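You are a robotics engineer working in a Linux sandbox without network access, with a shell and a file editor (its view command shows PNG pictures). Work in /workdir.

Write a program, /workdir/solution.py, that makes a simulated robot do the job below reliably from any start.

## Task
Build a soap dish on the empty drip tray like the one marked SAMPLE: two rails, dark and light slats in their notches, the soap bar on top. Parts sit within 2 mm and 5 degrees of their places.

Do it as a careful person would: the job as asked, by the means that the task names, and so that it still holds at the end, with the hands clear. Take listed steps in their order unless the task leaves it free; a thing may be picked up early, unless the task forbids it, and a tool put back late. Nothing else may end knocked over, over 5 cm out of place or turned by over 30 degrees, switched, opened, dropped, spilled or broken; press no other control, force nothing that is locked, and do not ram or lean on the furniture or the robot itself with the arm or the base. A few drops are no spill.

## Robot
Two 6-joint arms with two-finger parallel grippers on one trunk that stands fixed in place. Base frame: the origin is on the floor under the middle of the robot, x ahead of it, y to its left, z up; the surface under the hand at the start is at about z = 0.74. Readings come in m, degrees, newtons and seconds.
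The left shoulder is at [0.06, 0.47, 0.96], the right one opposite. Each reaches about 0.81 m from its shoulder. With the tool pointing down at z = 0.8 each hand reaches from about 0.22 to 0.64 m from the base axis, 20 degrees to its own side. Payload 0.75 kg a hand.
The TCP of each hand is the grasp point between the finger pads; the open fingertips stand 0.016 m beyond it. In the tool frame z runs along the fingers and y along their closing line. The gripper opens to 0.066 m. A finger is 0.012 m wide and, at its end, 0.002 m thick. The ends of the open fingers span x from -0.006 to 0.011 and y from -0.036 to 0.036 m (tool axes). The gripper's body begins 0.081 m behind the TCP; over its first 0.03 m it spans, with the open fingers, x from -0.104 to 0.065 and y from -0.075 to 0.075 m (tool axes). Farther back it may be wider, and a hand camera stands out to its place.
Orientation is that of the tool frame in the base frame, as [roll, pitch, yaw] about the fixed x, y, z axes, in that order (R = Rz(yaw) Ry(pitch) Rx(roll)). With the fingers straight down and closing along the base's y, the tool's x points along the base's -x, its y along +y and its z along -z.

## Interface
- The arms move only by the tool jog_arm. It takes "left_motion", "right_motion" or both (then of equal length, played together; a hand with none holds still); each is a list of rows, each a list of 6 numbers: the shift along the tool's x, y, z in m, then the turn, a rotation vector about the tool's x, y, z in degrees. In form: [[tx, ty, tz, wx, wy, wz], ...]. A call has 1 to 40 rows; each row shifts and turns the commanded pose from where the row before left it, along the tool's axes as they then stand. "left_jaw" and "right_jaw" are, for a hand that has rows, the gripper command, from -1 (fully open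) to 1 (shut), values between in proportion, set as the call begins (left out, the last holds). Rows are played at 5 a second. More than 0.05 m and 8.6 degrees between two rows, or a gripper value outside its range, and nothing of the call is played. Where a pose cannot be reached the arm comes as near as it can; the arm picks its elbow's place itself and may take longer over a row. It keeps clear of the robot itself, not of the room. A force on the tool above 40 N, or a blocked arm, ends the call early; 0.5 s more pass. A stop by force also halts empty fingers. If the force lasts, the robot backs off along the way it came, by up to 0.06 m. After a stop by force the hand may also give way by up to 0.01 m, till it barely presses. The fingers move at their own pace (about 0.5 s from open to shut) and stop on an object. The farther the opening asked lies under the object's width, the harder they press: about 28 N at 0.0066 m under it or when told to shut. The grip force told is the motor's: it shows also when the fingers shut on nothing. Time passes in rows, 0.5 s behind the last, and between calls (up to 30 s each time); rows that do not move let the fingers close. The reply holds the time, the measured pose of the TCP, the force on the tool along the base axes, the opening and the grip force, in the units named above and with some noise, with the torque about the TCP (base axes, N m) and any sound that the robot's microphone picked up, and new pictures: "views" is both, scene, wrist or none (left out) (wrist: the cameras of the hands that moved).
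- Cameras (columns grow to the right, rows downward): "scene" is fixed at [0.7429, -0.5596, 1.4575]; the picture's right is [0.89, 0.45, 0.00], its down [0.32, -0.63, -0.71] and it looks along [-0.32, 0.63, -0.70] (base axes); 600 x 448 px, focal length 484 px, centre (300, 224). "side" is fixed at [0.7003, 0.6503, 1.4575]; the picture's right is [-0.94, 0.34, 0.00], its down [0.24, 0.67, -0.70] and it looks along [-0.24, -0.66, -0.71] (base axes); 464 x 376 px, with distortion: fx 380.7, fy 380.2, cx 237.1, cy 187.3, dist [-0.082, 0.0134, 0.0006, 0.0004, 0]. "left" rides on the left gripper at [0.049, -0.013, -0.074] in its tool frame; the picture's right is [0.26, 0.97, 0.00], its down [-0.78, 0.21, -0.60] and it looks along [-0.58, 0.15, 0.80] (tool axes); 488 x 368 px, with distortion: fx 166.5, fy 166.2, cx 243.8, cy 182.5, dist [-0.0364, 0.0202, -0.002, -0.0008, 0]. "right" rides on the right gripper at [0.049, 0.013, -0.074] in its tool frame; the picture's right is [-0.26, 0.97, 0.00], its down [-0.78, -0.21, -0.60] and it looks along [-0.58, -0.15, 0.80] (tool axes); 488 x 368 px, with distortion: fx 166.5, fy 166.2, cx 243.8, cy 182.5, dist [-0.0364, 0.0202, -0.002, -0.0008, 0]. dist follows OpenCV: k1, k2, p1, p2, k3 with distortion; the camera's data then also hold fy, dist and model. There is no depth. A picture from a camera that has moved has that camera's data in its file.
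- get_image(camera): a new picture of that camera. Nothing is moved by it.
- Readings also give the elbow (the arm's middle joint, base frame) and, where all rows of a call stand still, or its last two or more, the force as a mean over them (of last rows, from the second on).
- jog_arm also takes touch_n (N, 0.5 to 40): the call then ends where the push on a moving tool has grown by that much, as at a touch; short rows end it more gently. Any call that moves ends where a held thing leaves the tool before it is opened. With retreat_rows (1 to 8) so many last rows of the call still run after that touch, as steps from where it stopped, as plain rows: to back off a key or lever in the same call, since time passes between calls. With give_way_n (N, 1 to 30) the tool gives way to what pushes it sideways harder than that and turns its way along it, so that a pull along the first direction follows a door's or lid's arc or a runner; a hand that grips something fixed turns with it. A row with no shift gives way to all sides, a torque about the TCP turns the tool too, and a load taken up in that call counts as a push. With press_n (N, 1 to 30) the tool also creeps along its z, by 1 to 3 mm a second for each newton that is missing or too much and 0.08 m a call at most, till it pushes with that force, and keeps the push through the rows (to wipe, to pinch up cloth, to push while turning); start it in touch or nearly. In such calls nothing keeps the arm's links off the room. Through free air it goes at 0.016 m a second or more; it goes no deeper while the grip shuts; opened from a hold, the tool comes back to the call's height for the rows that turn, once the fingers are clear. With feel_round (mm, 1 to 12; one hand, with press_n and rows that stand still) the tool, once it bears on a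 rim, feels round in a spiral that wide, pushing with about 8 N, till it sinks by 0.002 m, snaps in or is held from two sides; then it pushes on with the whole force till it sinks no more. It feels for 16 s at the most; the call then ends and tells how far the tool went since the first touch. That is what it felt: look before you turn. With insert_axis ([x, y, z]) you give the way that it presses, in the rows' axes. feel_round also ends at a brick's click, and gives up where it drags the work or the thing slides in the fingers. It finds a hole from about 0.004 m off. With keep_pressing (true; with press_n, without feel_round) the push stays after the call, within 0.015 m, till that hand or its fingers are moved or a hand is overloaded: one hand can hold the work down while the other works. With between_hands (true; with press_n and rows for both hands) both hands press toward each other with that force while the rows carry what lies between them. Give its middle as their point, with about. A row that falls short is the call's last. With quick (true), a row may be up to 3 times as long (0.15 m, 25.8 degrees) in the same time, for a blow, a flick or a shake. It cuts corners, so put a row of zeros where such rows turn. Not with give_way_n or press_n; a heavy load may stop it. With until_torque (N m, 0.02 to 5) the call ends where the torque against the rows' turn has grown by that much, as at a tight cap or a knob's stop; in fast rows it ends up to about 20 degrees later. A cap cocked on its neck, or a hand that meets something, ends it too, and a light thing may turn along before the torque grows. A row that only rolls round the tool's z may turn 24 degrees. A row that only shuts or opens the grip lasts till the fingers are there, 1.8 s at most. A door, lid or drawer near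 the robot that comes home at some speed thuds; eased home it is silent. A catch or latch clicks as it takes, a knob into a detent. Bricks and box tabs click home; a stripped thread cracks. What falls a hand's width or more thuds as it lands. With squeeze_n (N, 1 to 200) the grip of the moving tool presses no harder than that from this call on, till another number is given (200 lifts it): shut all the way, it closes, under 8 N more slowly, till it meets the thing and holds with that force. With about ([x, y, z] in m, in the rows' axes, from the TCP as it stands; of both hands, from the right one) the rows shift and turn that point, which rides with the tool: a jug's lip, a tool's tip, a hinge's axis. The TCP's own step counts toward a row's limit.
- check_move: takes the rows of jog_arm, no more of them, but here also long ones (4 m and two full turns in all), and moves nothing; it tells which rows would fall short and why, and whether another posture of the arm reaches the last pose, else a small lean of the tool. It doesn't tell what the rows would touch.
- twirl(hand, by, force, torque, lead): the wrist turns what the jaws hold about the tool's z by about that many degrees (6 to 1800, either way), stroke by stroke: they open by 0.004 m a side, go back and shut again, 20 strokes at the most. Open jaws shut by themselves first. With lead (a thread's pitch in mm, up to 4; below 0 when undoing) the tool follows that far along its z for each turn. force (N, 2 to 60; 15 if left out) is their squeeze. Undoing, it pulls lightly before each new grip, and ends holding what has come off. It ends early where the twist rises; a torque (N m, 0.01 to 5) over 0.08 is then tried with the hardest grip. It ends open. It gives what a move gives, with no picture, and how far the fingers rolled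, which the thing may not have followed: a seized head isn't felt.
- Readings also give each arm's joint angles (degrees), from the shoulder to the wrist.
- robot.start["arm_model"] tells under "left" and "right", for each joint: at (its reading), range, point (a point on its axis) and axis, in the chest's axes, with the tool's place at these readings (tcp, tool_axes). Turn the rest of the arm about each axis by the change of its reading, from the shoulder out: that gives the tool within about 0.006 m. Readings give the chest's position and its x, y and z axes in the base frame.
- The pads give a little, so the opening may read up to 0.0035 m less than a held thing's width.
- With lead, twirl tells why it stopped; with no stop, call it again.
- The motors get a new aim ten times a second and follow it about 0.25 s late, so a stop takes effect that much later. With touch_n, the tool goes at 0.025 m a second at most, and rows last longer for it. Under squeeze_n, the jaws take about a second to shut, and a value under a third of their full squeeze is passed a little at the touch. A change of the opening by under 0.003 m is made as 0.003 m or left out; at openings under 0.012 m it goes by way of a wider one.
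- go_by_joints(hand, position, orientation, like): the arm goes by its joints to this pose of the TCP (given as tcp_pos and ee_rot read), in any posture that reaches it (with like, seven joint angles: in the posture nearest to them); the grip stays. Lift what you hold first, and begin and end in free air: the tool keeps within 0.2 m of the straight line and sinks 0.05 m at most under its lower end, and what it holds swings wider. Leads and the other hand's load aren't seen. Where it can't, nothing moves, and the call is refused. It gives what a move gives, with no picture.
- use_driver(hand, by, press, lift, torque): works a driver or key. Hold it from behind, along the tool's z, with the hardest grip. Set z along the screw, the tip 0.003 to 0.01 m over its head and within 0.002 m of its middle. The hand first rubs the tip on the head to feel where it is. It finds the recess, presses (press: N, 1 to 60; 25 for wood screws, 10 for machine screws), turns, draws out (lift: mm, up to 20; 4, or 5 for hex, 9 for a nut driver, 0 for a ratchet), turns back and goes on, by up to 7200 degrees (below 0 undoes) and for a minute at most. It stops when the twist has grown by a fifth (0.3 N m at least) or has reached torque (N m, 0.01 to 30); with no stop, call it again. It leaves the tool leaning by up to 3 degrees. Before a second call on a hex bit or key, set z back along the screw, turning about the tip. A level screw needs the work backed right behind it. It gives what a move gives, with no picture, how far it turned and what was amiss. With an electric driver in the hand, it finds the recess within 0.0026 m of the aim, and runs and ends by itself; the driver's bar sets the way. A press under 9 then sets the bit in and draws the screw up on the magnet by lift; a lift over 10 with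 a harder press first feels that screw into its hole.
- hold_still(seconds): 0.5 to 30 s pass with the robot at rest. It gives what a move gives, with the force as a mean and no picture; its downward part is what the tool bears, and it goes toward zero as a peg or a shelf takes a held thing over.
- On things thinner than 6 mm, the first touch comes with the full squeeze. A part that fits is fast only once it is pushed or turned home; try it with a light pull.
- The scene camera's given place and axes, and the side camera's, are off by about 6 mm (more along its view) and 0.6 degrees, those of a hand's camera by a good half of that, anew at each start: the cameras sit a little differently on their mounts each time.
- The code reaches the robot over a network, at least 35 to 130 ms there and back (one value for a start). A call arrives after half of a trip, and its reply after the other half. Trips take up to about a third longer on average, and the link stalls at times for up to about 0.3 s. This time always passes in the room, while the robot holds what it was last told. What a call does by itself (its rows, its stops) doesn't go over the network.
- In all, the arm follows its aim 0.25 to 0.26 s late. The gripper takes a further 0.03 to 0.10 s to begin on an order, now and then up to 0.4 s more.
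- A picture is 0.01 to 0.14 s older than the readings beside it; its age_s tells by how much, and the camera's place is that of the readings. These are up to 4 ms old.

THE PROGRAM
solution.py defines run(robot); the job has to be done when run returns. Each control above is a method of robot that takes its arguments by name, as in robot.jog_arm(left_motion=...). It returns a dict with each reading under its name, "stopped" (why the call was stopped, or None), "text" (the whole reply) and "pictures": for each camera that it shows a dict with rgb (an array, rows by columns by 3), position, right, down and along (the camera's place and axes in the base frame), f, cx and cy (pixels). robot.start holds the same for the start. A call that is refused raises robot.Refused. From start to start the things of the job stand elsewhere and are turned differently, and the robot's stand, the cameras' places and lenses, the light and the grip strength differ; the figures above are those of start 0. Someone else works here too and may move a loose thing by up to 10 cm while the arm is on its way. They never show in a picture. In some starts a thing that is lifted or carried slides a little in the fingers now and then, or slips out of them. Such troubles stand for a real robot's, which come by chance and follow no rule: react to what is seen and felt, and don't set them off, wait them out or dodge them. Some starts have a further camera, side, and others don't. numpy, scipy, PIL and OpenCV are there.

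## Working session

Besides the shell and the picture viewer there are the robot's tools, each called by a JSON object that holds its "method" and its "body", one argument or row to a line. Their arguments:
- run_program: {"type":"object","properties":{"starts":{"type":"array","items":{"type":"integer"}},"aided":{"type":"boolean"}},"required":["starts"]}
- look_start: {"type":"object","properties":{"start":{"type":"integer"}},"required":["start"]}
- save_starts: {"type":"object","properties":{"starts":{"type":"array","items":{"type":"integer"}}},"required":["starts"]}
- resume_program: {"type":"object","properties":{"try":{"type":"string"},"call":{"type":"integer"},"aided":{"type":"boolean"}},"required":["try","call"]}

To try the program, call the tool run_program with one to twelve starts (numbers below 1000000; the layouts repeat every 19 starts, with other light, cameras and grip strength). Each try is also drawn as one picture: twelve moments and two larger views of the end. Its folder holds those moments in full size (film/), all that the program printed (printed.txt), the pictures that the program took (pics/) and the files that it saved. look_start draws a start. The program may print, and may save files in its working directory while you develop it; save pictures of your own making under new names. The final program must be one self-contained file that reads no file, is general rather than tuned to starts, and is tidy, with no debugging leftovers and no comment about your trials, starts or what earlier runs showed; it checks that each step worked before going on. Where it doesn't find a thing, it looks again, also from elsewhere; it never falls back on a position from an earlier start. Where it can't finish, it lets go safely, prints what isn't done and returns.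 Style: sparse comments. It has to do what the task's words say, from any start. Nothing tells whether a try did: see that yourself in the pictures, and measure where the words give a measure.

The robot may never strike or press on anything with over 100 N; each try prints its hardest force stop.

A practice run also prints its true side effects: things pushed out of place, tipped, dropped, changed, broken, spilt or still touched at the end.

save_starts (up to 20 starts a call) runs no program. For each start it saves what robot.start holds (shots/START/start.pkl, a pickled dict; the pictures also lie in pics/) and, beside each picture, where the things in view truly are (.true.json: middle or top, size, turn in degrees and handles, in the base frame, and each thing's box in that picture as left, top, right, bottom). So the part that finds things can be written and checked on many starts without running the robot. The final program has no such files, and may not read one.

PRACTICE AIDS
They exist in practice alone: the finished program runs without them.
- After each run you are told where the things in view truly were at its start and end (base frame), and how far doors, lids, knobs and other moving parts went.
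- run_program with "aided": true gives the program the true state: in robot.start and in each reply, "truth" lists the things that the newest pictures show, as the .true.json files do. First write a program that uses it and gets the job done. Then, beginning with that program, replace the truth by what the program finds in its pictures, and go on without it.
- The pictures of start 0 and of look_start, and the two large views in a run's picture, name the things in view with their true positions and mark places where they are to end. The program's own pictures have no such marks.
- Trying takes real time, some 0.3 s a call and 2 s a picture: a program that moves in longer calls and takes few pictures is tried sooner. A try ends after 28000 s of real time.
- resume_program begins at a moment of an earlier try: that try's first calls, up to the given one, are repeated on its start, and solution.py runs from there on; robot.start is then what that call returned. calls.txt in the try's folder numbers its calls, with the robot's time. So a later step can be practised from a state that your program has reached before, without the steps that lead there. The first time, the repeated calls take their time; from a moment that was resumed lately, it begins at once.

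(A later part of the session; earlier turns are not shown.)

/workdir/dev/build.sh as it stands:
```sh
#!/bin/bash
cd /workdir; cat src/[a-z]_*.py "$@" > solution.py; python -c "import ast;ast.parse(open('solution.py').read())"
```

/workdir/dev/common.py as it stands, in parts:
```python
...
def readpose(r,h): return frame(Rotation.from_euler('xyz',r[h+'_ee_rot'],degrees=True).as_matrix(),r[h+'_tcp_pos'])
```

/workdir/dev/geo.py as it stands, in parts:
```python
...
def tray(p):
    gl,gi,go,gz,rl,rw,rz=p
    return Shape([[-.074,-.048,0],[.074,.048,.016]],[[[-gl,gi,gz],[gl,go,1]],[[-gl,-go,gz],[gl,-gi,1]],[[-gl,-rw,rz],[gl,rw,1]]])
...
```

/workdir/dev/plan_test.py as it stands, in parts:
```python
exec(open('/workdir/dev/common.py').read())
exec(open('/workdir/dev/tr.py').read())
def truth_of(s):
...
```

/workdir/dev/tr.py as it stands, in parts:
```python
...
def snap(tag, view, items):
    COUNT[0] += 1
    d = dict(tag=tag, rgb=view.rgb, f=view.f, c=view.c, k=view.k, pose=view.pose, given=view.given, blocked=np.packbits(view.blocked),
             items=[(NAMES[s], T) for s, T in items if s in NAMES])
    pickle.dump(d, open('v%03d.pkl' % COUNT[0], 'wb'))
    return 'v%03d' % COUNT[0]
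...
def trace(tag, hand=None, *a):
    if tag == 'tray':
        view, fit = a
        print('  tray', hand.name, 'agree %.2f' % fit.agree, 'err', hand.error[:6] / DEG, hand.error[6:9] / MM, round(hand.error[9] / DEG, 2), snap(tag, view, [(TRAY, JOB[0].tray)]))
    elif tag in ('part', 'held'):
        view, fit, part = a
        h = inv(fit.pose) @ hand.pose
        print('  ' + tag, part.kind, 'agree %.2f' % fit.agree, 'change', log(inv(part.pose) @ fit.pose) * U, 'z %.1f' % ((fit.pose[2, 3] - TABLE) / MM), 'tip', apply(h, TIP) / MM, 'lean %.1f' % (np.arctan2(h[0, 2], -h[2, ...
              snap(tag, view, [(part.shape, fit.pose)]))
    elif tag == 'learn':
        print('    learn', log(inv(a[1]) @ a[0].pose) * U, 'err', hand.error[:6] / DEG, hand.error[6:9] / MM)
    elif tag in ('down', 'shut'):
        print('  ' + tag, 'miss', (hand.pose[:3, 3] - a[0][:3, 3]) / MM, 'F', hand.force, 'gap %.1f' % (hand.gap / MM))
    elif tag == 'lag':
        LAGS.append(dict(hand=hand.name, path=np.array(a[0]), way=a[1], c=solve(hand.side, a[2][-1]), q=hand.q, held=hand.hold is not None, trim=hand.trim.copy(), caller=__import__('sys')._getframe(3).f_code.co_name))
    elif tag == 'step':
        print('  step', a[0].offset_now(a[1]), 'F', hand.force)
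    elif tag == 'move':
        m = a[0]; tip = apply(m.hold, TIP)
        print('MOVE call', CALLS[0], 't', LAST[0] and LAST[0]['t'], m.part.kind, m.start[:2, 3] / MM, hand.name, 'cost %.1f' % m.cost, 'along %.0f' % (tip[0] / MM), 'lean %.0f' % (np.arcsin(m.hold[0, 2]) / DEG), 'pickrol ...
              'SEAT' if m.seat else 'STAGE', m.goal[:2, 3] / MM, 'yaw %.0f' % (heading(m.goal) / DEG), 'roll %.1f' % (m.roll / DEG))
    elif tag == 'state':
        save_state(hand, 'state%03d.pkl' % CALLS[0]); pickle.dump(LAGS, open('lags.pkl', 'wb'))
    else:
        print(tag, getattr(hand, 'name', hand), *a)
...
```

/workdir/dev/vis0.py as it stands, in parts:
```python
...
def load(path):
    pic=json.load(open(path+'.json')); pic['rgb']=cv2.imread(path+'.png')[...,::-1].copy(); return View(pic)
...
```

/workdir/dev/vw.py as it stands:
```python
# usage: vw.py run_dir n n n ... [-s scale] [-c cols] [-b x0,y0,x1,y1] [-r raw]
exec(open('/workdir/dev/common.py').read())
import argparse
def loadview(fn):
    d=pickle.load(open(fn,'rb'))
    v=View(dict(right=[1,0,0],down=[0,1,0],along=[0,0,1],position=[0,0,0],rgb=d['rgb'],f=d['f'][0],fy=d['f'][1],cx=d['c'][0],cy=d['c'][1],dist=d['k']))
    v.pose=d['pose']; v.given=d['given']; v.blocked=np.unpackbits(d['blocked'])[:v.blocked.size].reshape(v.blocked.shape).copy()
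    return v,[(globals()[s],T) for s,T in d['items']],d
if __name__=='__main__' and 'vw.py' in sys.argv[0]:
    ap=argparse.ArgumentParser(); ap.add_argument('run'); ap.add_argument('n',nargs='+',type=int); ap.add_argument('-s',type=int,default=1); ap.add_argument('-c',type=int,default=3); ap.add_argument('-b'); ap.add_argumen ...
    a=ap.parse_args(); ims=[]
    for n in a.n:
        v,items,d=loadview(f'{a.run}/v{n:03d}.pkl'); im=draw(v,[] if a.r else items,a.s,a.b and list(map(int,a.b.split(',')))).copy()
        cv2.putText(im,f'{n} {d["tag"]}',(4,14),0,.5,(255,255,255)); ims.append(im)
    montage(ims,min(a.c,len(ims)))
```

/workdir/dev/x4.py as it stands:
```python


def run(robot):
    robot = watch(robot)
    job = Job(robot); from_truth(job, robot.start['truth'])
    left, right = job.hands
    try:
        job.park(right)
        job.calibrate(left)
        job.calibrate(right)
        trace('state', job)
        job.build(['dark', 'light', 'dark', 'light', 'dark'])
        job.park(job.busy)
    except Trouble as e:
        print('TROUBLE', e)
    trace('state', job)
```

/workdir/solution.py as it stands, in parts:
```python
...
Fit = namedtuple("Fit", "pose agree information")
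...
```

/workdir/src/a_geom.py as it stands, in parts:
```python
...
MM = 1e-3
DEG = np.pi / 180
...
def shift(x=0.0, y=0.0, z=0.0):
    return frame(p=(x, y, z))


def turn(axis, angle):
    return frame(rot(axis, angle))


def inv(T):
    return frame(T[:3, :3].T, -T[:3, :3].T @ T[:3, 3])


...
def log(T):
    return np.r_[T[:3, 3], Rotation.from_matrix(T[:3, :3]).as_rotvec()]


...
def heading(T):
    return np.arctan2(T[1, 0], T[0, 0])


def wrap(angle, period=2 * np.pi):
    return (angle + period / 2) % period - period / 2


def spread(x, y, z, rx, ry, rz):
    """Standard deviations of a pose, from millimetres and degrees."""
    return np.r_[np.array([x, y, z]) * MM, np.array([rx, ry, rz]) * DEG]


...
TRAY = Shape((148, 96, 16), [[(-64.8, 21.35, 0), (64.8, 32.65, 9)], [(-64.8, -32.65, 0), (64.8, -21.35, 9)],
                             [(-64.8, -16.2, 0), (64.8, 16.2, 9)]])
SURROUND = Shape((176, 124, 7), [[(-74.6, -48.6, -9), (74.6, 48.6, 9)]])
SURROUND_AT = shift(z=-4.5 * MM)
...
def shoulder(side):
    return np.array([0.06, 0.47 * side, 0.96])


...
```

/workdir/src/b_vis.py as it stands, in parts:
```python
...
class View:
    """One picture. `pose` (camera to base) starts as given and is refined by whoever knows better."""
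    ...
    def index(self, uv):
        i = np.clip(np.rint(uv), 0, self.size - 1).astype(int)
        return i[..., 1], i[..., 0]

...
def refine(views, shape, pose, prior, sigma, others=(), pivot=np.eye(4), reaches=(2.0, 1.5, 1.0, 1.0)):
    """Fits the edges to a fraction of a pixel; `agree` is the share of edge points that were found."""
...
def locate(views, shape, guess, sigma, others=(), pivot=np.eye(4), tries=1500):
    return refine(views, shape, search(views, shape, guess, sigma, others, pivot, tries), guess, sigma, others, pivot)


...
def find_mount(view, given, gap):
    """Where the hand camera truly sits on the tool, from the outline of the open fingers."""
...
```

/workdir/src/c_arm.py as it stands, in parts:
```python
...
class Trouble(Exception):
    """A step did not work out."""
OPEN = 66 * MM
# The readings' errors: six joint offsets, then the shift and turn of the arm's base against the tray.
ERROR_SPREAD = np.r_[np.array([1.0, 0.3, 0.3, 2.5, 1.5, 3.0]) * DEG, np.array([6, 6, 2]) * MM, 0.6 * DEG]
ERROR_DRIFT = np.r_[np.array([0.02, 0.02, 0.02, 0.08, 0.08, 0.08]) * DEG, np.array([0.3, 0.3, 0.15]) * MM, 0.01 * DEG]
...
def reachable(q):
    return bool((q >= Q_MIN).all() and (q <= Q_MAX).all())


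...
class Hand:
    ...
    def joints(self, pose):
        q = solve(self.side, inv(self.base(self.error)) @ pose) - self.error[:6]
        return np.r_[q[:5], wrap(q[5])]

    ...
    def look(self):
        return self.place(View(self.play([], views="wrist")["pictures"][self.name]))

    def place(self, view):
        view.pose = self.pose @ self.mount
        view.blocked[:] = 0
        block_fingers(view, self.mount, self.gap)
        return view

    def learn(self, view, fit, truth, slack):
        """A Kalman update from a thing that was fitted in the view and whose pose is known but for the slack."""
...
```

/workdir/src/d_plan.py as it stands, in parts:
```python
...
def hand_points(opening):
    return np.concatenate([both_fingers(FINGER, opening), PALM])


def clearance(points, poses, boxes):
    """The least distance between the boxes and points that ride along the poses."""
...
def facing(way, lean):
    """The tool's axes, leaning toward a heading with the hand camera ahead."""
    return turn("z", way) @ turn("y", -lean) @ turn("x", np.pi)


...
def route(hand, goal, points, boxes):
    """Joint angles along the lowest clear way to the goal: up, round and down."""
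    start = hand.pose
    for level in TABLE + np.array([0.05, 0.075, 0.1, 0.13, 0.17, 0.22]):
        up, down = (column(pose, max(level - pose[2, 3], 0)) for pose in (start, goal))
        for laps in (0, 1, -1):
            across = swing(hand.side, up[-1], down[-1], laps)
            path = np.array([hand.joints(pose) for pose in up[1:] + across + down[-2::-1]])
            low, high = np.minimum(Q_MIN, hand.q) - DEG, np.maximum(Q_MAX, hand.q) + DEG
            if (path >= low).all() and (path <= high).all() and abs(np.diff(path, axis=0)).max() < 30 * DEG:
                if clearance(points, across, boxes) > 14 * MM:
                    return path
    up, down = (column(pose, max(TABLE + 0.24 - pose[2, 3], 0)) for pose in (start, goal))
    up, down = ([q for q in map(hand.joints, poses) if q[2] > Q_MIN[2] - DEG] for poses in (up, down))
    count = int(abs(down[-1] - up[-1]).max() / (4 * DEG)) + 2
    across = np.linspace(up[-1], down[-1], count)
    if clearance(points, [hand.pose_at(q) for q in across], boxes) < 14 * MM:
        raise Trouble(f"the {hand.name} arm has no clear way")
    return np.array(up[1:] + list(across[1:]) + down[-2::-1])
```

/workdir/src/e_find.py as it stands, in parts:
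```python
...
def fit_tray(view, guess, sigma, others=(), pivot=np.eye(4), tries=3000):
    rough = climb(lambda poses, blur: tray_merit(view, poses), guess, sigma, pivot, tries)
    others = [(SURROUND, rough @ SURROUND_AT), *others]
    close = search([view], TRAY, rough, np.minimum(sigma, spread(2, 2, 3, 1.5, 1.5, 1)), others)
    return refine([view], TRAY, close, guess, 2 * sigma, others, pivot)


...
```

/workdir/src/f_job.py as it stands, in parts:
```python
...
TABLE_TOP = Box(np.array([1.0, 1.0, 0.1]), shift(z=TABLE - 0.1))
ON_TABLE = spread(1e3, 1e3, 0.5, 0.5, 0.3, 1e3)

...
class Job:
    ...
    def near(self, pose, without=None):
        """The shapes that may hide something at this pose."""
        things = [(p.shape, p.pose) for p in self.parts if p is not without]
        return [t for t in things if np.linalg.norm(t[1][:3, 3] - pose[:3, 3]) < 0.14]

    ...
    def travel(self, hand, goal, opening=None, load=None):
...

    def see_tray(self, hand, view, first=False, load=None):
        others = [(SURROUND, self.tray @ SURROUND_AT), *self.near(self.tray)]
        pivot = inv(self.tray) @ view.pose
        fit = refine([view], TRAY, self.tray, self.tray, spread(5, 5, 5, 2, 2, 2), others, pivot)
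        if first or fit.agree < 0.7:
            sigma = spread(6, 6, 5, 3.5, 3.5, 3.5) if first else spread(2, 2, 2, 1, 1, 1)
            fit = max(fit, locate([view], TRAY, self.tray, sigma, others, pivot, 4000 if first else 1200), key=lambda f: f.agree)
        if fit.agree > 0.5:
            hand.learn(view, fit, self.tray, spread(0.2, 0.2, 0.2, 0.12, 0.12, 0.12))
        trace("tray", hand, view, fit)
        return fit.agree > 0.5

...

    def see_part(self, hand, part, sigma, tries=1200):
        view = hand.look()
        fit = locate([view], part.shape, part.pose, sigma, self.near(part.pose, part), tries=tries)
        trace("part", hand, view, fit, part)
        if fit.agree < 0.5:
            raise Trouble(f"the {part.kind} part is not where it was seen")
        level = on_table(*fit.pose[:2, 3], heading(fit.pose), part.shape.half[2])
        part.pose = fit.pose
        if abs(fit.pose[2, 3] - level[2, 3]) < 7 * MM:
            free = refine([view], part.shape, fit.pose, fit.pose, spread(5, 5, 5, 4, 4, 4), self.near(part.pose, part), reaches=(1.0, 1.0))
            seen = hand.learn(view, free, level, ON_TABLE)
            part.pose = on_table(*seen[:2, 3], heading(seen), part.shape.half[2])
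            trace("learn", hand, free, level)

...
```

View /workdir/dev/z.png

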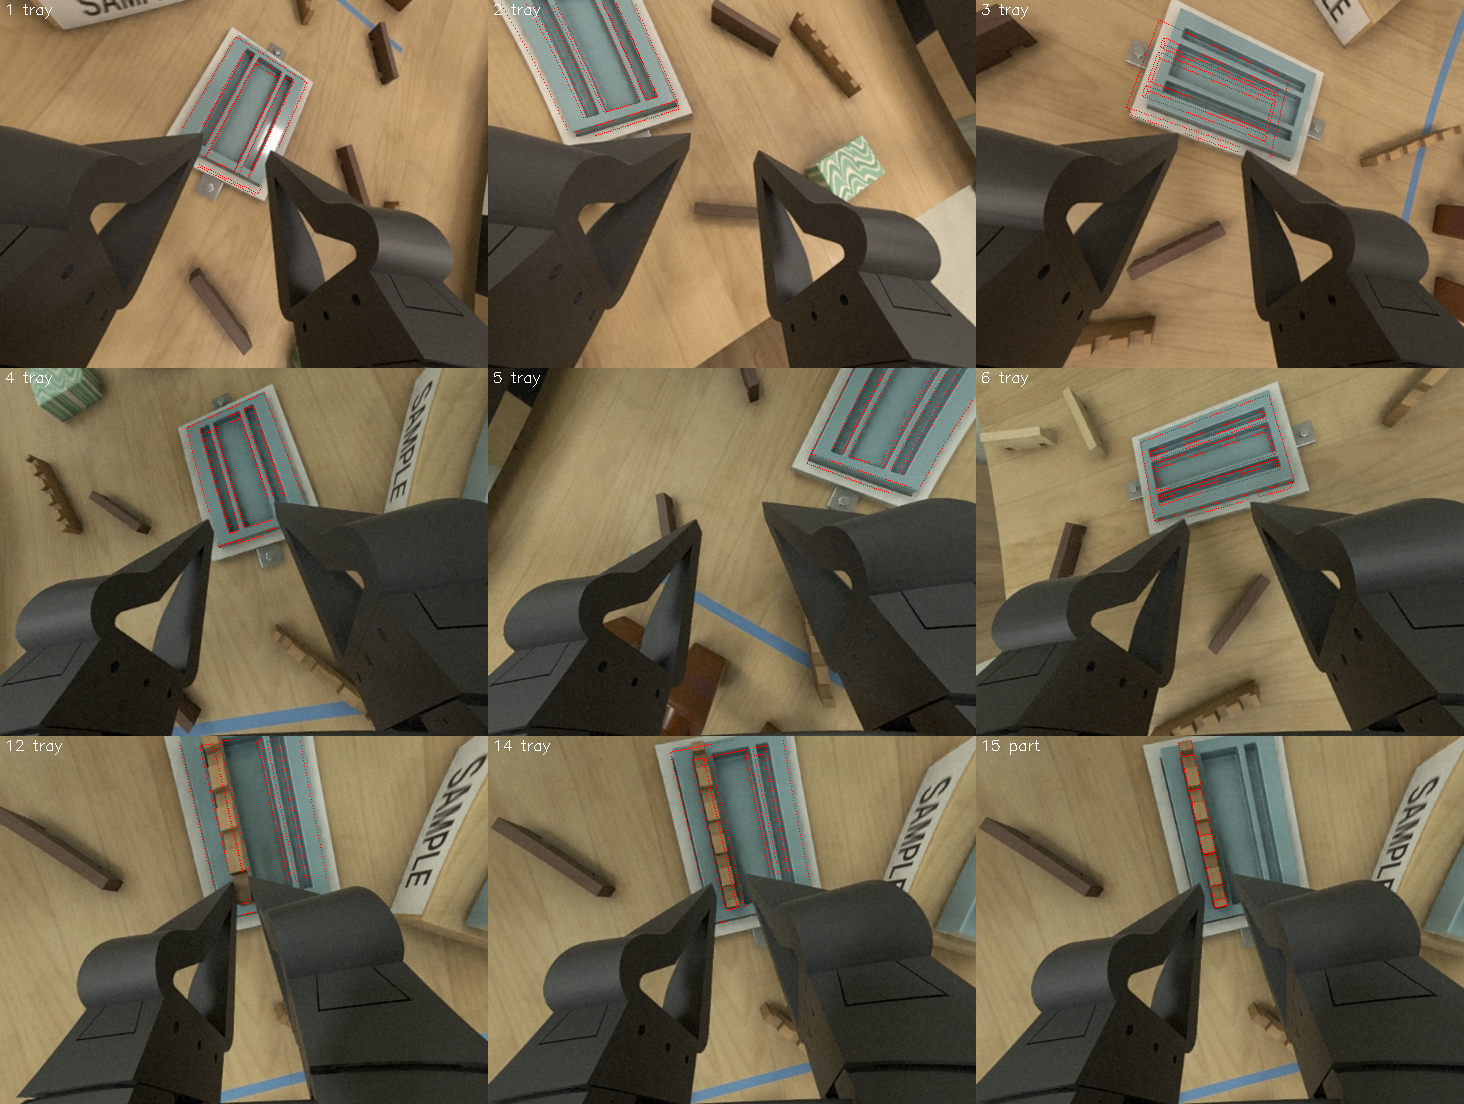

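```bash
cd /workdir && python - <<'EOF'
import re
p='src/f_job.py'; s=open(p).read()
a=s.index("    def see_tray("); b=s.index("    def see_part(")
s=s[:a]+'''    def viewpoint(self, hand, target, bearing=0.0, spin=0.0, distance=0.115):
        """A pose from which the hand's camera has the target in the clear half of its picture."""
        way = np.arctan2(*(target - shoulder(hand.side))[1::-1]) + bearing * hand.side
        points, boxes = hand_points(OPEN), [TABLE_TOP, *self.boxes()]
        for further, lean in product((0, 0.04, 0.09), np.array([30, 36, 24, 42, 15, 48, 54, 5, 60]) * DEG):
            pose = shift(*target) @ facing(way, lean) @ turn("z", spin * hand.side) @ shift(-0.022, 0, -distance - further)
            q = hand.joints(pose)
            if reachable(q) and q[1] < 62 * DEG and clearance(points, [pose], boxes) > 20 * MM:
                return pose
        raise Trouble(f"the {hand.name} hand has no place to look from")

    def see_tray(self, hand, view, rough=None):
        others, pivot = self.near(self.tray), inv(self.tray) @ view.pose
        fit = Fit(None, 0, None)
        if rough is None:
            fit = locate([view], TRAY, self.tray, spread(1.5, 1.5, 1.5, 0.7, 0.7, 0.7), [(SURROUND, self.tray @ SURROUND_AT), *others], pivot, 600)
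        if fit.agree < 0.75:
            again = fit_tray(view, self.tray, spread(3, 3, 3, 1.5, 1.5, 1.5) if rough is None else rough, others, pivot)
            fit = max(fit, again, key=lambda f: f.agree)
        if fit.agree > 0.65:
            seen = hand.learn(view, fit, self.tray, spread(0.2, 0.2, 0.2, 0.12, 0.12, 0.12))
            trace("tray", hand, view, fit, seen)
        else:
            trace("tray", hand, view, fit, fit.pose)
        return fit.agree > 0.65

    def calibrate(self, hand):
        for k, (bearing, spin) in enumerate(((-15, 0), (-45, 35), (40, -15))):
            self.travel(hand, self.viewpoint(hand, self.tray[:3, 3], bearing * DEG, spin * DEG), 40 * MM)
            view = hand.look()
            if k == 0:
                hand.mount, agree = find_mount(view, hand.mount, hand.gap)
                trace("mount", hand, agree)
                hand.place(view)
            self.see_tray(hand, view, spread(12, 12, 6, 3.5, 3.5, 3.5) if k == 0 else spread(6, 6, 4, 2, 2, 2))

'''+s[b:]
open(p,'w').write(s)
p='src/c_arm.py'; s=open(p).read()
s=s.replace("np.array([6, 6, 2]) * MM, 0.6 * DEG]","np.array([15, 15, 2]) * MM, 1.0 * DEG]")
open(p,'w').write(s)
p='src/d_plan.py'; s=open(p).read()
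s=s.replace("np.array([0.05, 0.075, 0.1, 0.13, 0.17, 0.22])","np.array([0.062, 0.08, 0.1, 0.13, 0.17, 0.22])")
open(p,'w').write(s)
p='dev/tr.py'; s=open(p).read()
s=s.replace("""        view, fit = a
        print('  tray', hand.name, 'agree %.2f' % fit.agree, 'err',""","""        view, fit, seen = a
        print('  tray', hand.name, 'agree %.2f' % fit.agree, 'inn', log(inv(JOB[0].tray) @ fit.pose) * U, 'res', log(inv(JOB[0].tray) @ seen) * U, 'err',""")
s=s.replace("""              snap(tag, view, [(part.shape, fit.pose)]))""","""              snap(tag, view, [(part.shape, fit.pose)]), true_miss(part, fit.pose))""")
s+='''def true_miss(part, pose):
    T = [t for t in (LAST[0] or {}).get('truth', []) if ('rail' in t['name'] if part.kind == 'rail' else 'soap bar' in t['name'] if part.kind == 'soap' else t['name'].startswith(part.kind))]
    if not T: return ''
    t = min(T, key=lambda t: np.linalg.norm(t['centre'] - pose[:3, 3]))
    return 'TRUE %s %s d %s %.1f' % (np.array(t['centre']) * 1000, t.get('yaw'), (pose[:3, 3] - t['centre']) / MM, wrap(heading(pose) - t.get('yaw', 0) * DEG, np.pi) / DEG)
'''
open(p,'w').write(s)
EOF
dev/build.sh dev/tr.py dev/x4.py
```

```text
(no output)
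```

{"method": "run_program", "body": {
  "starts": [0],
  "aided": true
}}

```text
start 0: the program ran to its end; ended at 101 s after 39 calls; force stops 0; side effects: none; picture: runs/014_start0/film.png
truly, at the start (base frame, m): notched rail middle [0.331, 0.098, 0.75], turned -72.0 degrees; notched rail middle [0.608, -0.191, 0.75], turned -53.0 degrees; dark slat middle [0.439, -0.175, 0.749], turned -52.0 degrees; light slat middle [0.7, 0.274, 0.749], turned -101.0 degrees; dark slat middle [0.425, 0.038, 0.749], turned -49.0 degrees; light slat middle [0.687, 0.174, 0.749], turned 15.0 degrees; dark slat middle [0.526, 0.232, 0.749], turned -30.0 degrees; spearmint soap bar middle [0.388, 0.244, 0.752], turned 6.0 degrees; rosemary scent bottle middle [0.448, -0.305, 0.788], turned -87.0 degrees; spearmint scent bottle middle [0.538, -0.285, 0.788], turned -86.0 degrees; drip tray middle [0.588, 0.03, 0.748], turned -90.0 degrees; eucalyptus scent bottle middle [0.633, -0.315, 0.788], turned -96.0 degrees
truly, at the end (base frame, m): notched rail middle [0.561, 0.031, 0.758], turned -90.0 degrees; notched rail middle [0.608, -0.191, 0.75], turned -53.0 degrees; dark slat middle [0.439, -0.175, 0.749], turned -52.0 degrees; light slat middle [0.7, 0.274, 0.749], turned -101.0 degrees; dark slat middle [0.425, 0.038, 0.749], turned -49.0 degrees; light slat middle [0.687, 0.174, 0.749], turned 15.0 degrees; dark slat middle [0.526, 0.232, 0.749], turned -30.0 degrees; spearmint soap bar middle [0.388, 0.244, 0.752], turned 6.0 degrees; drip tray middle [0.588, 0.031, 0.748], turned -90.0 degrees; sample soap dish middle [0.791, -0.044, 0.786], turned -121.0 degrees; spearmint scent bottle middle [0.538, -0.285, 0.788], turned -86.0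 degrees; eucalyptus scent bottle middle [0.633, -0.315, 0.788], turned -96.0 degrees; rosemary scent bottle middle [0.448, -0.305, 0.788], turned -87.0 degrees
0.5] [-21.4  -2.    4. ] 1.35 v003
mount right 0.8727272727272727
  tray right agree 0.96 inn [-6.   1.1 -6.2  2.   0.5 -1.2] res [-2.   1.7  1.2  0.7  0.7  0. ] err [ 0.  -0.5 -0.2  1.5  2.  -1.3] [10.7 -7.2  2.6] 0.02 v004
  tray right agree 0.80 inn [-2.4  0.6  3.  -0.4  0.4  0.3] res [ 0.9  1.1  1.5  0.3 -0.4  0.1] err [-0.3 -0.6 -0.5  0.6  2.  -1.4] [ 4.2 -2.2  2.3] -0.27 v005
  tray right agree 0.93 inn [ 0.4  8.8  7.   1.5  0.4 -0.5] res [-4.1  2.4  0.7  0.7  1.1  0.7] err [ 0.  -0.3 -0.4  1.7  1.  -1.9] [ 5.6 -7.4  3.1] -0.02 v006
MOVE call 14 t 53.3 rail [331.  98.] right cost 0.0 along -54 lean 38 pickroll 0 SEAT [561.  30.] yaw 90 roll -10.0
  part rail agree 0.85 change [ 0.3  1.3  0.   0.  -0.2 -0.3] z 10.0 tip [-53.6  -4.1  47.7] lean 37.9 v007 TRUE [331.  98. 750.] -72.0 d [-1.3 -0.1  0. ] -0.3
    learn [ 0.5  0.1 -0.9  0.  -0.9 -0.1] err [ 0.  -0.2 -0.4  1.7  1.  -1.9] [ 5.7 -7.5  3.1]
  part rail agree 0.81 change [-1.  -0.4 -0.6 -0.1 -0.2  0.1] z 9.4 tip [-52.1  -0.5  21.7] lean 37.9 v008 TRUE [331.  98. 750.] -72.0 d [-0.9 -0.6 -0.6] -0.2
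    learn [ 0.7  0.1 -1.6 -0.7 -1.3 -0.1] err [ 0.  -0.2 -0.4  1.7  1.  -1.9] [ 5.6 -7.4  3.3]
  down miss [0.2 0.3 1. ] F [-4.6 -5.5  4.2] gap 25.8
  shut miss [-0.1  0.6 -0.2] F [-5.7 -7.7  4. ] gap 8.7
  held rail agree 0.64 change [-0.9  1.2 -0.1 -0.1 -0.5  0.7] z 42.3 tip [-52.5  -0.7   3.8] lean 37.4 v009 TRUE [330.  97. 782.] -72.0 d [-0.8 -0.5  0.3] 0.6
  tray right agree 0.99 inn [-2.3  1.1  1.5  0.7  0.8 -0. ] res [-1.9  1.3  1.6  0.7  0.8 -0.1] err [-0.  -0.2 -0.4  1.7  1.  -1.8] [ 5.7 -7.6  3.6] -0.02 v010
  held rail agree 0.69 change [-0.7 -0.1  0.4  0.1  0.2 -0.1] z 56.0 tip [-52.2  -0.8   3.2] lean 37.6 v011 TRUE [559.  25. 793.] -92.0 d [ 0.8 -0.7  3. ] 0.6
  tray right agree 0.95 inn [-0.   1.4  1.4  0.8  0.5 -0.1] res [-0.7  1.5  1.5  0.7  0.5 -0.1] err [ 0.  -0.2 -0.4  1.7  1.  -1.8] [ 6.5 -7.6  3.6] 0.01 v012
  held rail agree 0.75 change [ 0.5 -0.1  0.4 -0.2 -0.   0. ] z 46.3 tip [-52.1  -0.8   3. ] lean 37.6 v013 TRUE [563.  31. 783.] -92.0 d [ 0.8 -0.6  3.3] 0.9
  step [-0.9  1.5 16.6] F [-14.7 -10.    4.2]
  step [2.  2.7 6.5] F [-12.4 -10.5  10.8]
  tray right agree 0.93 inn [-3.1  0.9  2.   0.5  1.1 -0.4] res [-2.5  1.   1.6  0.5  1.  -0.2] err [ 0.  -0.2 -0.4  1.6  1.1 -1.8] [ 7.  -8.2  3.6] 0.03 v014
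  part rail agree 0.99 change [ 1.9 -0.4  1.4  0.  -1.2 -0.2] z 19.4 tip [-53.6  -2.4  47. ] lean 30.4 v015 TRUE [561.  31. 758.] -90.0 d [0.4 0.9 1.4] -0.2
TROUBLE not seated
```

```bash
cd /workdir && head -8 runs/014_start0/printed.txt; ls runs/014_start0/pics | head -50 | tr '\n' ' '; cat > dev/t9.py <<'EOF'
exec(open('/workdir/dev/vw.py').read().split("if __name__")[0])
for run in ('runs/013_start0','runs/014_start0'):
    st=pickle.load(open('shots/0/start.pkl','rb'))
    for h,ns in (('left',(1,2,3)),('right',(4,5,6,7,8))):
        given=inv(readpose(st,h))@View(st['pictures'][h]).given
        for n in ns:
            v,_,d=loadview(f'{run}/v{n:03d}.pkl'); v.blocked[:]=0
            for gap in ([.0396,.040] if n<7 else [.0258]):
                m,a=find_mount(v,given,gap)
                print(run[5:8],h,n,gap,(m[:3,3]-given[:3,3])/MM,log(inv(given)@m)[3:]/DEG,round(a,2))
        v=View(st['pictures'][h]); m,a=find_mount(v,given,st[h+'_finger_gap']); print('   start',h,(m[:3,3]-given[:3,3])/MM,log(inv(given)@m)[3:]/DEG,round(a,2))
EOF
python dev/t9.py
```

```text
mount left 0.5545454545454546
  tray left agree 0.99 inn [11.5  8.2 -4.1  4.3  3.1 -4. ] res [ 0.2  1.   0.7  0.4 -0.1  0.1] err [-0.3 -0.2 -0.1  3.9  1.2  2.6] [-3.2 15.1  1. ] 0.25 v001
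  tray left agree 0.78 inn [  7.9 -14.1   5.5  -1.    0.3  -0.2] res [-1.1 -2.2  3.3  0.9  0.9  0.8] err [-0.9 -0.2  0.1  3.1 -0.2  1.5] [-7.6 10.3  1.6] 0.84 v002
  tray left agree 0.97 inn [-20.3  10.9   3.1   1.7   0.7   0. ] res [ 0.3  5.1  2.4  1.7 -1.2 -1.6] err [-1.3  0.1 -0.   4.7 -2.8 -0.5] [-21.4  -2.    4. ] 1.35 v003
mount right 0.8727272727272727
  tray right agree 0.96 inn [-6.   1.1 -6.2  2.   0.5 -1.2] res [-2.   1.7  1.2  0.7  0.7  0. ] err [ 0.  -0.5 -0.2  1.5  2.  -1.3] [10.7 -7.2  2.6] 0.02 v004
  tray right agree 0.80 inn [-2.4  0.6  3.  -0.4  0.4  0.3] res [ 0.9  1.1  1.5  0.3 -0.4  0.1] err [-0.3 -0.6 -0.5  0.6  2.  -1.4] [ 4.2 -2.2  2.3] -0.27 v005
  tray right agree 0.93 inn [ 0.4  8.8  7.   1.5  0.4 -0.5] res [-4.1  2.4  0.7  0.7  1.1  0.7] err [ 0.  -0.3 -0.4  1.7  1.  -1.9] [ 5.6 -7.4  3.1] -0.02 v006
000_left.json 000_left.png 000_right.json 000_right.png 000_scene.json 000_scene.png 000_side.json 000_side.png 004_left.json 004_left.png 007_left.json 007_left.png 010_left.json 010_left.png 015_right.json 015_right.png 018_right.json 018_right.png 021_right.json 021_right.png 024_right.json 024_right.png 026_right.json 026_right.png 036_right.json 036_right.png 039_right.json 039_right.png 042_right.json 042_right.png 052_right.json 052_right.png 013 left 1 0.0396 [-1.97  4.95 -0.17] [-0.11  0.36  0.25] 1.0
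013 left 1 0.04 [-1.51  4.88 -1.28] [-0.11  0.35  0.25] 1.0
013 left 2 0.0396 [-1.96  4.93 -0.24] [-0.12  0.39  0.27] 1.0
013 left 2 0.04 [-1.5   4.86 -1.35] [-0.12  0.39  0.27] 1.0
013 left 3 0.0396 [-1.97  4.95 -0.15] [-0.12  0.37  0.25] 0.99
013 left 3 0.04 [-1.51  4.88 -1.26] [-0.12  0.37  0.25] 0.99
   start left [-1.36  4.88 -1.44] [-0.22  0.34  0.28] 1.0
013 right 4 0.0396 [-2.74 -0.42 -1.09] [-0.05  0.18  0.2 ] 1.0
013 right 4 0.04 [-2.28 -0.29 -2.18] [-0.07  0.19  0.2 ] 1.0
013 right 5 0.0396 [-2.73 -0.47 -1.28] [-0.03  0.22  0.17] 1.0
013 right 5 0.04 [-2.28 -0.35 -2.39] [-0.04  0.23  0.18] 0.99
013 right 6 0.0396 [-2.78 -0.46 -1.28] [0.01 0.18 0.17] 0.97
013 right 6 0.04 [-2.33 -0.34 -2.4 ] [0.01 0.19 0.18] 0.98
013 right 7 0.0258 [-2.68 -0.42 -1.6 ] [0.05 0.19 0.2 ] 1.0
013 right 8 0.0258 [-2.62 -0.42 -1.78] [0.06 0.2  0.21] 1.0
   start right [-2.04 -0.29 -2.06] [-0.26  0.21  0.13] 0.97
014 left 1 0.0396 [-1.93  4.89 -0.24] [-0.14  0.41  0.3 ] 0.98
014 left 1 0.04 [-1.48  4.82 -1.35] [-0.14  0.41  0.3 ] 1.0
014 left 2 0.0396 [-1.92  4.93 -0.3 ] [-0.13  0.38  0.28] 1.0
014 left 2 0.04 [-1.46  4.86 -1.4 ] [-0.14  0.39  0.28] 1.0
014 left 3 0.0396 [-1.97  4.93 -0.13] [-0.12  0.38  0.27] 1.0
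014 left 3 0.04 [-1.52  4.86 -1.23] [-0.13  0.38  0.27] 1.0
   start left [-1.36  4.88 -1.44] [-0.22  0.34  0.28] 1.0
014 right 4 0.0396 [-2.79 -0.44 -1.21] [0.   0.18 0.18] 1.0
014 right 4 0.04 [-2.34 -0.32 -2.32] [-0.    0.18  0.19] 1.0
014 right 5 0.0396 [-2.64 -0.46 -1.19] [-0.09  0.21  0.2 ] 0.99
014 right 5 0.04 [-2.18 -0.34 -2.29] [-0.1   0.22  0.2 ] 0.99
014 right 6 0.0396 [-2.78 -0.39 -1.18] [-0.    0.15  0.19] 1.0
014 right 6 0.04 [-2.32 -0.26 -2.28] [-0.02  0.15  0.2 ] 1.0
014 right 7 0.0258 [-2.67 -0.41 -1.61] [0.05 0.18 0.2 ] 1.0
014 right 8 0.0258 [-2.59 -0.36 -1.85] [0.03 0.16 0.19] 1.0
   start right [-2.04 -0.29 -2.06] [-0.26  0.21  0.13] 0.97
```

```bash
cd /workdir && python - <<'EOF'
p='src/f_job.py'; s=open(p).read()
s=s.replace('''        others, pivot = self.near(self.tray), inv(self.tray) @ view.pose
        fit = Fit(None, 0, None)
        if rough is None:
            fit = locate([view], TRAY, self.tray, spread(1.5, 1.5, 1.5, 0.7, 0.7, 0.7), [(SURROUND, self.tray @ SURROUND_AT), *others], pivot, 600)
''','''        others, pivot = self.near(self.tray), inv(self.tray) @ view.pose
        fit = Fit(None, 0, None)
        if rough is None:
            fit = locate([view], TRAY, self.tray, spread(1.5, 1.5, 1.5, 0.7, 0.7, 0.7), [(SURROUND, self.tray @ SURROUND_AT), *others], pivot, 600)
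''')
s=s.replace('''            seen = hand.learn(view, fit, self.tray, spread(0.2, 0.2, 0.2, 0.12, 0.12, 0.12))
''','''            free = refine([view], TRAY, fit.pose, fit.pose, LOOSE, [(SURROUND, fit.pose @ SURROUND_AT), *self.near(self.tray)], reaches=(1.0, 1.0))
            seen = hand.learn(view, free, self.tray, spread(0.2, 0.2, 0.2, 0.12, 0.12, 0.12))
''')
s=s.replace("fit.pose, fit.pose, spread(5, 5, 5, 4, 4, 4), self.near","fit.pose, fit.pose, LOOSE, self.near")
s=s.replace("ON_TABLE = ","LOOSE = spread(5, 5, 5, 4, 4, 4)\nON_TABLE = ")
s=s.replace('''bearing * DEG, spin * DEG), 40 * MM)
            view = hand.look()
            if k == 0:
                hand.mount, agree''','''bearing * DEG, spin * DEG), OPEN)
            view = hand.look()
            if k == 0:
                view.blocked[:] = 0
                hand.mount, agree''')
s=s.replace('trace("mount", hand, agree)','trace("mount", hand, agree, hand.gap, hand.mount[:3, 3] / MM)')
open(p,'w').write(s)
EOF
dev/build.sh dev/tr.py dev/x4.py
```

```text
(no output)
```

{"method": "run_program", "body": {
  "starts": [0],
  "aided": true
}}

```text
start 0: the program ran to its end; ended at 235 s after 101 calls; force stops 0; side effects: none; picture: runs/015_start0/film.png
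truly, at the start (base frame, m): notched rail middle [0.331, 0.098, 0.75], turned -72.0 degrees; notched rail middle [0.608, -0.191, 0.75], turned -53.0 degrees; dark slat middle [0.439, -0.175, 0.749], turned -52.0 degrees; light slat middle [0.7, 0.274, 0.749], turned -101.0 degrees; dark slat middle [0.425, 0.038, 0.749], turned -49.0 degrees; light slat middle [0.687, 0.174, 0.749], turned 15.0 degrees; dark slat middle [0.526, 0.232, 0.749], turned -30.0 degrees; spearmint soap bar middle [0.388, 0.244, 0.752], turned 6.0 degrees; rosemary scent bottle middle [0.448, -0.305, 0.788], turned -87.0 degrees; spearmint scent bottle middle [0.538, -0.285, 0.788], turned -86.0 degrees; drip tray middle [0.588, 0.03, 0.748], turned -90.0 degrees; eucalyptus scent bottle middle [0.633, -0.315, 0.788], turned -96.0 degrees
truly, at the end (base frame, m): notched rail middle [0.562, 0.031, 0.758], turned -90.0 degrees; notched rail middle [0.616, 0.031, 0.758], turned 90.0 degrees; dark slat middle [0.592, -0.021, 0.772], turned 0.0 degrees; light slat middle [0.7, 0.274, 0.749], turned -101.0 degrees; dark slat middle [0.372, 0.038, 0.749], turned -47.0 degrees; light slat middle [0.687, 0.174, 0.749], turned 15.0 degrees; dark slat middle [0.526, 0.232, 0.749], turned -30.0 degrees; spearmint soap bar middle [0.388, 0.244, 0.752], turned 6.0 degrees; drip tray middle [0.589, 0.031, 0.748], turned -90.0 degrees; rosemary scent bottle middle [0.448, -0.305, 0.788], turned -87.0 degrees; spearmint scent bottle middle [0.538, -0.285, 0.788], turned -86.0 degrees; sample soap dish middle [0.791, -0.044, 0.786], turned -121.0 degrees; eucalyptus scent bottle middle [0.633, -0.315, 0.788], turned -96.0 degrees
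 t 170.4 dark [ 439. -175.] right cost 0.3 along 0 lean 38 pickroll 0 SEAT [588. -22.] yaw 0 roll 10.0
  part dark agree 0.89 change [ 3.7 -1.4 -0.1  0.   0.   0.5] z 8.9 tip [-2.9  1.4 44.8] lean 38.1 v029 TRUE [ 439. -175.  749.] -52.0 d [ 1.2 -3.8 -0.1] 0.5
    learn [ 0.1  0.  -0.1  0.3  0.4  0. ] err [ 0.   0.  -0.1  1.4  1.6 -1.1] [ 7.5 -6.1  0.8]
  part dark agree 0.86 change [ 0.1 -0.7 -0.3  0.1  0.  -0.3] z 8.7 tip [-0.1  2.5 20. ] lean 38.4 v030 TRUE [ 439. -175.  749.] -52.0 d [ 0.8 -4.3 -0.3] 0.2
    learn [-0.   0.2 -0.4  2.1 -0.2 -0.2] err [-0.   0.  -0.1  1.4  1.6 -1.2] [ 7.1 -5.6  1. ]
  down miss [0.7 0.3 1. ] F [-1.9 -2.8  1.4] gap 27.4
  shut miss [ 0.6 -0.   1. ] F [-4.8 -7.4  2.9] gap 9.9
  held dark agree 0.78 change [ 0.2  0.4 -0.4  0.4 -0.3 -0. ] z 41.1 tip [0.2 0.1 3.4] lean 37.8 v031 TRUE [ 439. -174.  782.] -52.0 d [ 1.  -3.6 -0.9] -0.1
  tray right agree 0.96 inn [ 1.4  0.8  0.2  0.3 -0.2 -0.1] res [ 0.1  0.3 -0.9  1.3  0.4  0.2] err [ 0.   0.1 -0.1  1.5  1.5 -1.1] [ 7.3 -5.8  1.3] 0.04 v032
  held dark agree 0.84 change [-0.7  1.  -0.4  0.1 -0.   0. ] z 58.1 tip [0.1 0.1 3.7] lean 37.7 v033 TRUE [586. -19. 799.] 0.0 d [-0.  -1.1 -0.9] 0.1
  tray right agree 0.67 inn [ 1.5  3.4  4.6  2.3 -1.5 -0.8] res [ 0.6 -0.4  2.9  1.5 -2.4 -1.3] err [ 0.2  0.2 -0.   1.8  1.5 -1.1] [ 6.9 -5.9  1.6] 0.1 v034
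  held dark agree 0.84 change [-3.1  0.4 -2.9 -0.   0.2 -0.1] z 40.8 tip [0.3 0.1 3.6] lean 37.5 v035 TRUE [588. -20. 785.] 0.0 d [-3.6 -0.3 -4.2] 0.2
  step [-0.3  1.6  4.9] F [-12.4 -12.9   4.2]
  step [-0.8  1.7  0.7] F [1.5 2.6 4.3]
  step [-0.   1.7  0.4] F [3.5 6.9 8.2]
  tray right agree 0.87 inn [ 0.8 -3.8 -0.8 -0.8 -0.   0.1] res [ 0.3 -1.  -0.4  0.7  0.3  0.1] err [ 0.1  0.3 -0.1  1.5  1.3 -0.9] [ 8.6 -6.3  1.7] 0.11 v036
  part dark agree 0.86 change [ 0.5  2.1  0.9 -1.  -0.8 -0.2] z 27.9 tip [ 2.  -4.5 37.1] lean 37.8 v037 TRUE [592. -21. 772.] 0.0 d [-3.5  1.1 -4.1] -0.2
MOVE call 95 t 214.2 dark [425.  38.] left cost 0.8 along 0 lean 33 pickroll -5 SEAT [588.  82.] yaw 0 roll -10.0
  part dark agree 0.60 change [-1.2 -7.   0.1  0.  -0.  -0.3] z 9.1 tip [ 0.2  6.9 45.7] lean 33.1 v038 TRUE [372.  38. 749.] -47.0 d [46.9 -3.7  0.1] -2.3
    learn [-0.1 -0.   0.3  0.  -0.2 -0.1] err [-0.4 -0.3  0.2  3.7  0.5  2.2] [4.1 6.7 0.7]
  part dark agree 0.36 change [ 0.4 -2.6 -0.   0.  -0.   0.2] z 9.0 tip [-1.   2.6 18.4] lean 33.3 v039 TRUE [372.  38. 749.] -47.0 d [45.1 -5.7 -0. ] -2.3
TROUBLE the dark part is not where it was seen
```

```bash
cd /workdir && cut -c1-200 runs/015_start0/printed.txt | head -40
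```

```text
mount left 0.9915254237288136 0.0661 [ 47.2  -7.4 -75.1]
  tray left agree 0.99 inn [ 4.3 -4.  -6.   3.8  3.1 -4.2] res [ 0.1  0.1 -0.3  0.6 -0.1 -0. ] err [-0.3 -0.2 -0.1  3.5  0.7  2.6] [5.  7.9 0.9] 0.3 v001
  tray left agree 0.87 inn [-1.6 -1.3  1.7 -0.7  0.6  0.2] res [-0.2 -0.1  0.4 -0.1  0.1  0.1] err [-0.2 -0.1  0.2  3.9 -0.5  2.2] [ 5.1 11.3  0.6] 0.15 v002
  tray left agree 0.97 inn [ 3.1 -1.7 -2.6  0.9 -0.8 -1. ] res [-0.2  0.4 -0.8  0.9 -0.4 -0.3] err [-0.1 -0.2  0.2  3.6  0.4  2.9] [ 9.2 11.6  1. ] 0.07 v003
mount right 0.9913793103448276 0.0661 [ 47.   12.1 -76.1]
  tray right agree 0.92 inn [-2.3  1.7  0.9  1.6  1.  -0.8] res [-0.   0.1 -0.4  0.7  0.4  0. ] err [ 0.  -0.1 -0.   0.3  1.4 -0.5] [ 5.6 -1.4  0.7] 0.05 v004
  tray right agree 0.83 inn [-0.7 -1.9 -3.  -0.2 -1.1 -0.2] res [-0.2  0.   0.   0.4 -0.3 -0.1] err [-0.2  0.  -0.1  1.5  1.2 -1.9] [ 2.8 -1.1  0. ] -0.23 v005
  tray right agree 0.90 inn [-0.5 -0.2 -2.1  0.2 -0.   0.5] res [ 0.   0.5 -0.7  0.4  0.2  0.3] err [-0.1 -0.  -0.1  1.3  1.4 -1.3] [ 5.1 -3.3 -0.2] -0.09 v006
MOVE call 14 t 52.7 rail [331.  98.] right cost 0.0 along -54 lean 38 pickroll 0 SEAT [561.  30.] yaw 90 roll -10.0
  part rail agree 0.85 change [-1.5  0.7 -1.9  0.1  0.3 -0.4] z 8.1 tip [-51.9  -3.9  49.6] lean 38.6 v007 TRUE [331.  98. 750.] -72.0 d [-0.2 -1.7 -1.9] -0.4
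    learn [ 0.4  0.2 -2.6  1.1  0.1 -0.1] err [-0.2 -0.  -0.2  1.4  1.4 -1.4] [ 4.1 -2.4 -0. ]
  part rail agree 0.78 change [-1.  -0.4 -1.3  0.1  0.   0.1] z 8.7 tip [-52.7  -0.8  21.6] lean 38.2 v008 TRUE [331.  98. 750.] -72.0 d [ 0.4 -1.4 -1.3] -0.4
    learn [ 0.7  0.1 -2.4  0.3 -0.5 -0.1] err [-0.2 -0.  -0.2  1.5  1.4 -1.5] [ 3.6 -1.8  0.3]
  down miss [-0.1 -0.7  0.4] F [-6.7 -9.8  4.3] gap 25.8
  shut miss [ 0.3 -0.5  0.2] F [-7.7 -9.1  4. ] gap 9.1
  held rail agree 0.82 change [-0.4 -0.6 -1.2 -0.  -0.1 -0.4] z 42.4 tip [-54.2  -0.    5.1] lean 38.1 v009 TRUE [332.  97. 784.] -73.0 d [ 0.7  0.1 -1.6] -0.2
  tray right agree 0.92 inn [-0.8  0.4  0.1  0.4  0.2 -0.1] res [-0.6  0.1 -0.7  1.2  0.3 -0. ] err [-0.1 -0.  -0.2  1.4  1.4 -1.3] [ 5.3 -3.9  0.7] -0.09 v010
  held rail agree 0.90 change [-0.7  0.2 -0.3 -0.1 -0.2  0.1] z 55.4 tip [-54.1  -0.    5.3] lean 37.8 v011 TRUE [564.  28. 795.] -91.0 d [-0.1 -1.1  0.4] -0.3
  tray right agree 0.91 inn [ 0.5 -0.6  1.4  0.   0.  -0.1] res [ 0.5 -0.3  0.7  0.2 -0.2 -0.1] err [-0.   0.  -0.2  1.3  1.4 -1.1] [ 7.3 -5.1  0.5] 0.0 v012
  held rail agree 0.84 change [ 0.4 -0.4 -1.   0.2 -0.1 -0. ] z 41.3 tip [-54.4  -0.1   5.7] lean 37.6 v013 TRUE [562.  28. 782.] -91.0 d [ 0.3 -0.6 -0.7] -0.5
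  step [-2.2 -0.3 12.5] F [-12.4  -8.7   3.8]
  step [ 1.1  2.5 -1.8] F [-17.3 -12.5   3.9]
  tray right agree 0.87 inn [-1.   1.2 -0.7  0.3  0.2 -0. ] res [-0.5  0.4 -0.9  0.5  0.5  0.2] err [ 0.   0.  -0.1  1.4  1.5 -1. ] [ 7.9 -6.6  0.8] 0.06 v014
  part rail agree 0.98 change [ 0.7 -0.5 -0.2 -0.7 -0.1 -0.1] z 17.8 tip [-51.9   1.5  41.6] lean 30.9 v015 TRUE [562.  32. 758.] -90.0 d [-0.5 -1.3 -0.2] -0.1
MOVE call 34 t 93.6 rail [ 608. -191.] right cost 3.2 along 0 lean 27 pickroll -5 STAGE [ 524. -128.] yaw 120 roll 0.0
  part rail agree 0.94 change [ 2.9  0.2  0.1  0.3 -0.2 -0.2] z 10.1 tip [-3.7  0.5 42.8] lean 26.7 v016 TRUE [ 608. -191.  750.] -53.0 d [ 2.  -2.2  0.1] -0.2
    learn [-0.1  0.   0.1  1.  -0.9 -0.1] err [ 0.   0.  -0.1  1.4  1.5 -1. ] [ 7.8 -6.5  0.7]
  part rail agree 0.89 change [ 0.3 -0.1  0.1  0.2 -0.2  0.1] z 10.1 tip [-2.4  1.9 18.3] lean 26.7 v017 TRUE [ 608. -191.  750.] -53.0 d [ 1.9 -2.4  0.1] -0.3
    learn [-0.1  0.   0.1  0.9 -0.6 -0. ] err [ 0.   0.  -0.1  1.4  1.5 -1.1] [ 7.5 -6.2  0.8]
  down miss [-1.6 -0.4 -0.3] F [19.5 14.7 -5.9] gap 26.2
  shut miss [-2.  -0.5  1.1] F [ 5.3  3.7 -1.3] gap 9.1
  held rail agree 0.90 change [-0.3 -1.7  1.7  5.2 -0.3 -0.1] z 39.0 tip [-0.4  0.   3. ] lean 26.6 v018 TRUE [ 606. -193.  779.] -54.0 d [ 1.5 -1.5 -0. ] 0.4
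  held rail agree 0.85 change [-0.1  0.1  0.2 -0.1 -0.2 -0.1] z 35.2 tip [-0.3 -0.   2.8] lean 26.4 v019 TRUE [ 524. -129.  775.] 120.0 d [ 0.2 -1.5  0.2] -0.3
MOVE call 51 t 131.1 rail [ 522.4 -126.8] left cost 0.3 along -54 lean 38 pickroll 0 SEAT [615.  30.] yaw -90 roll 10.0
  part rail agree 0.96 change [-3.8 -1.1 -0.7 -0.2  0.  -0.1] z 9.3 tip [-52.4   2.7  47.3] lean 38.1 v020 TRUE [ 522. -125.  750.] 120.0 d [-2.5  1.  -0.7] -0.1
    learn [ 0.  -0.1 -0.8 -1.7 -0.  -0.1] err [-0.1 -0.2  0.2  3.7  0.4  2.7] [ 8.1 10.5  0.8]
  part rail agree 0.95 change [-0.3  0.5 -0.7 -0.1 -0.  -0.3] z 9.3 tip [-54.8   1.   19.6] lean 38.0 v021 TRUE [ 522. -125.  750.] 120.0 d [-1.9  1.2 -0.7] -0.5
    learn [ 0.2 -0.1 -1.  -1.3 -0.3  0. ] err [-0.2 -0.3  0.2  3.7  0.4  2.6] [7.  9.4 0.8]
  down miss [-0.  -0.2 -0.5] F [-9.4 11.4  5.5] gap 25.8
  shut miss [-0.3 -0.9 -0.3] F [-5.9  7.3  3.2] gap 9.1
```

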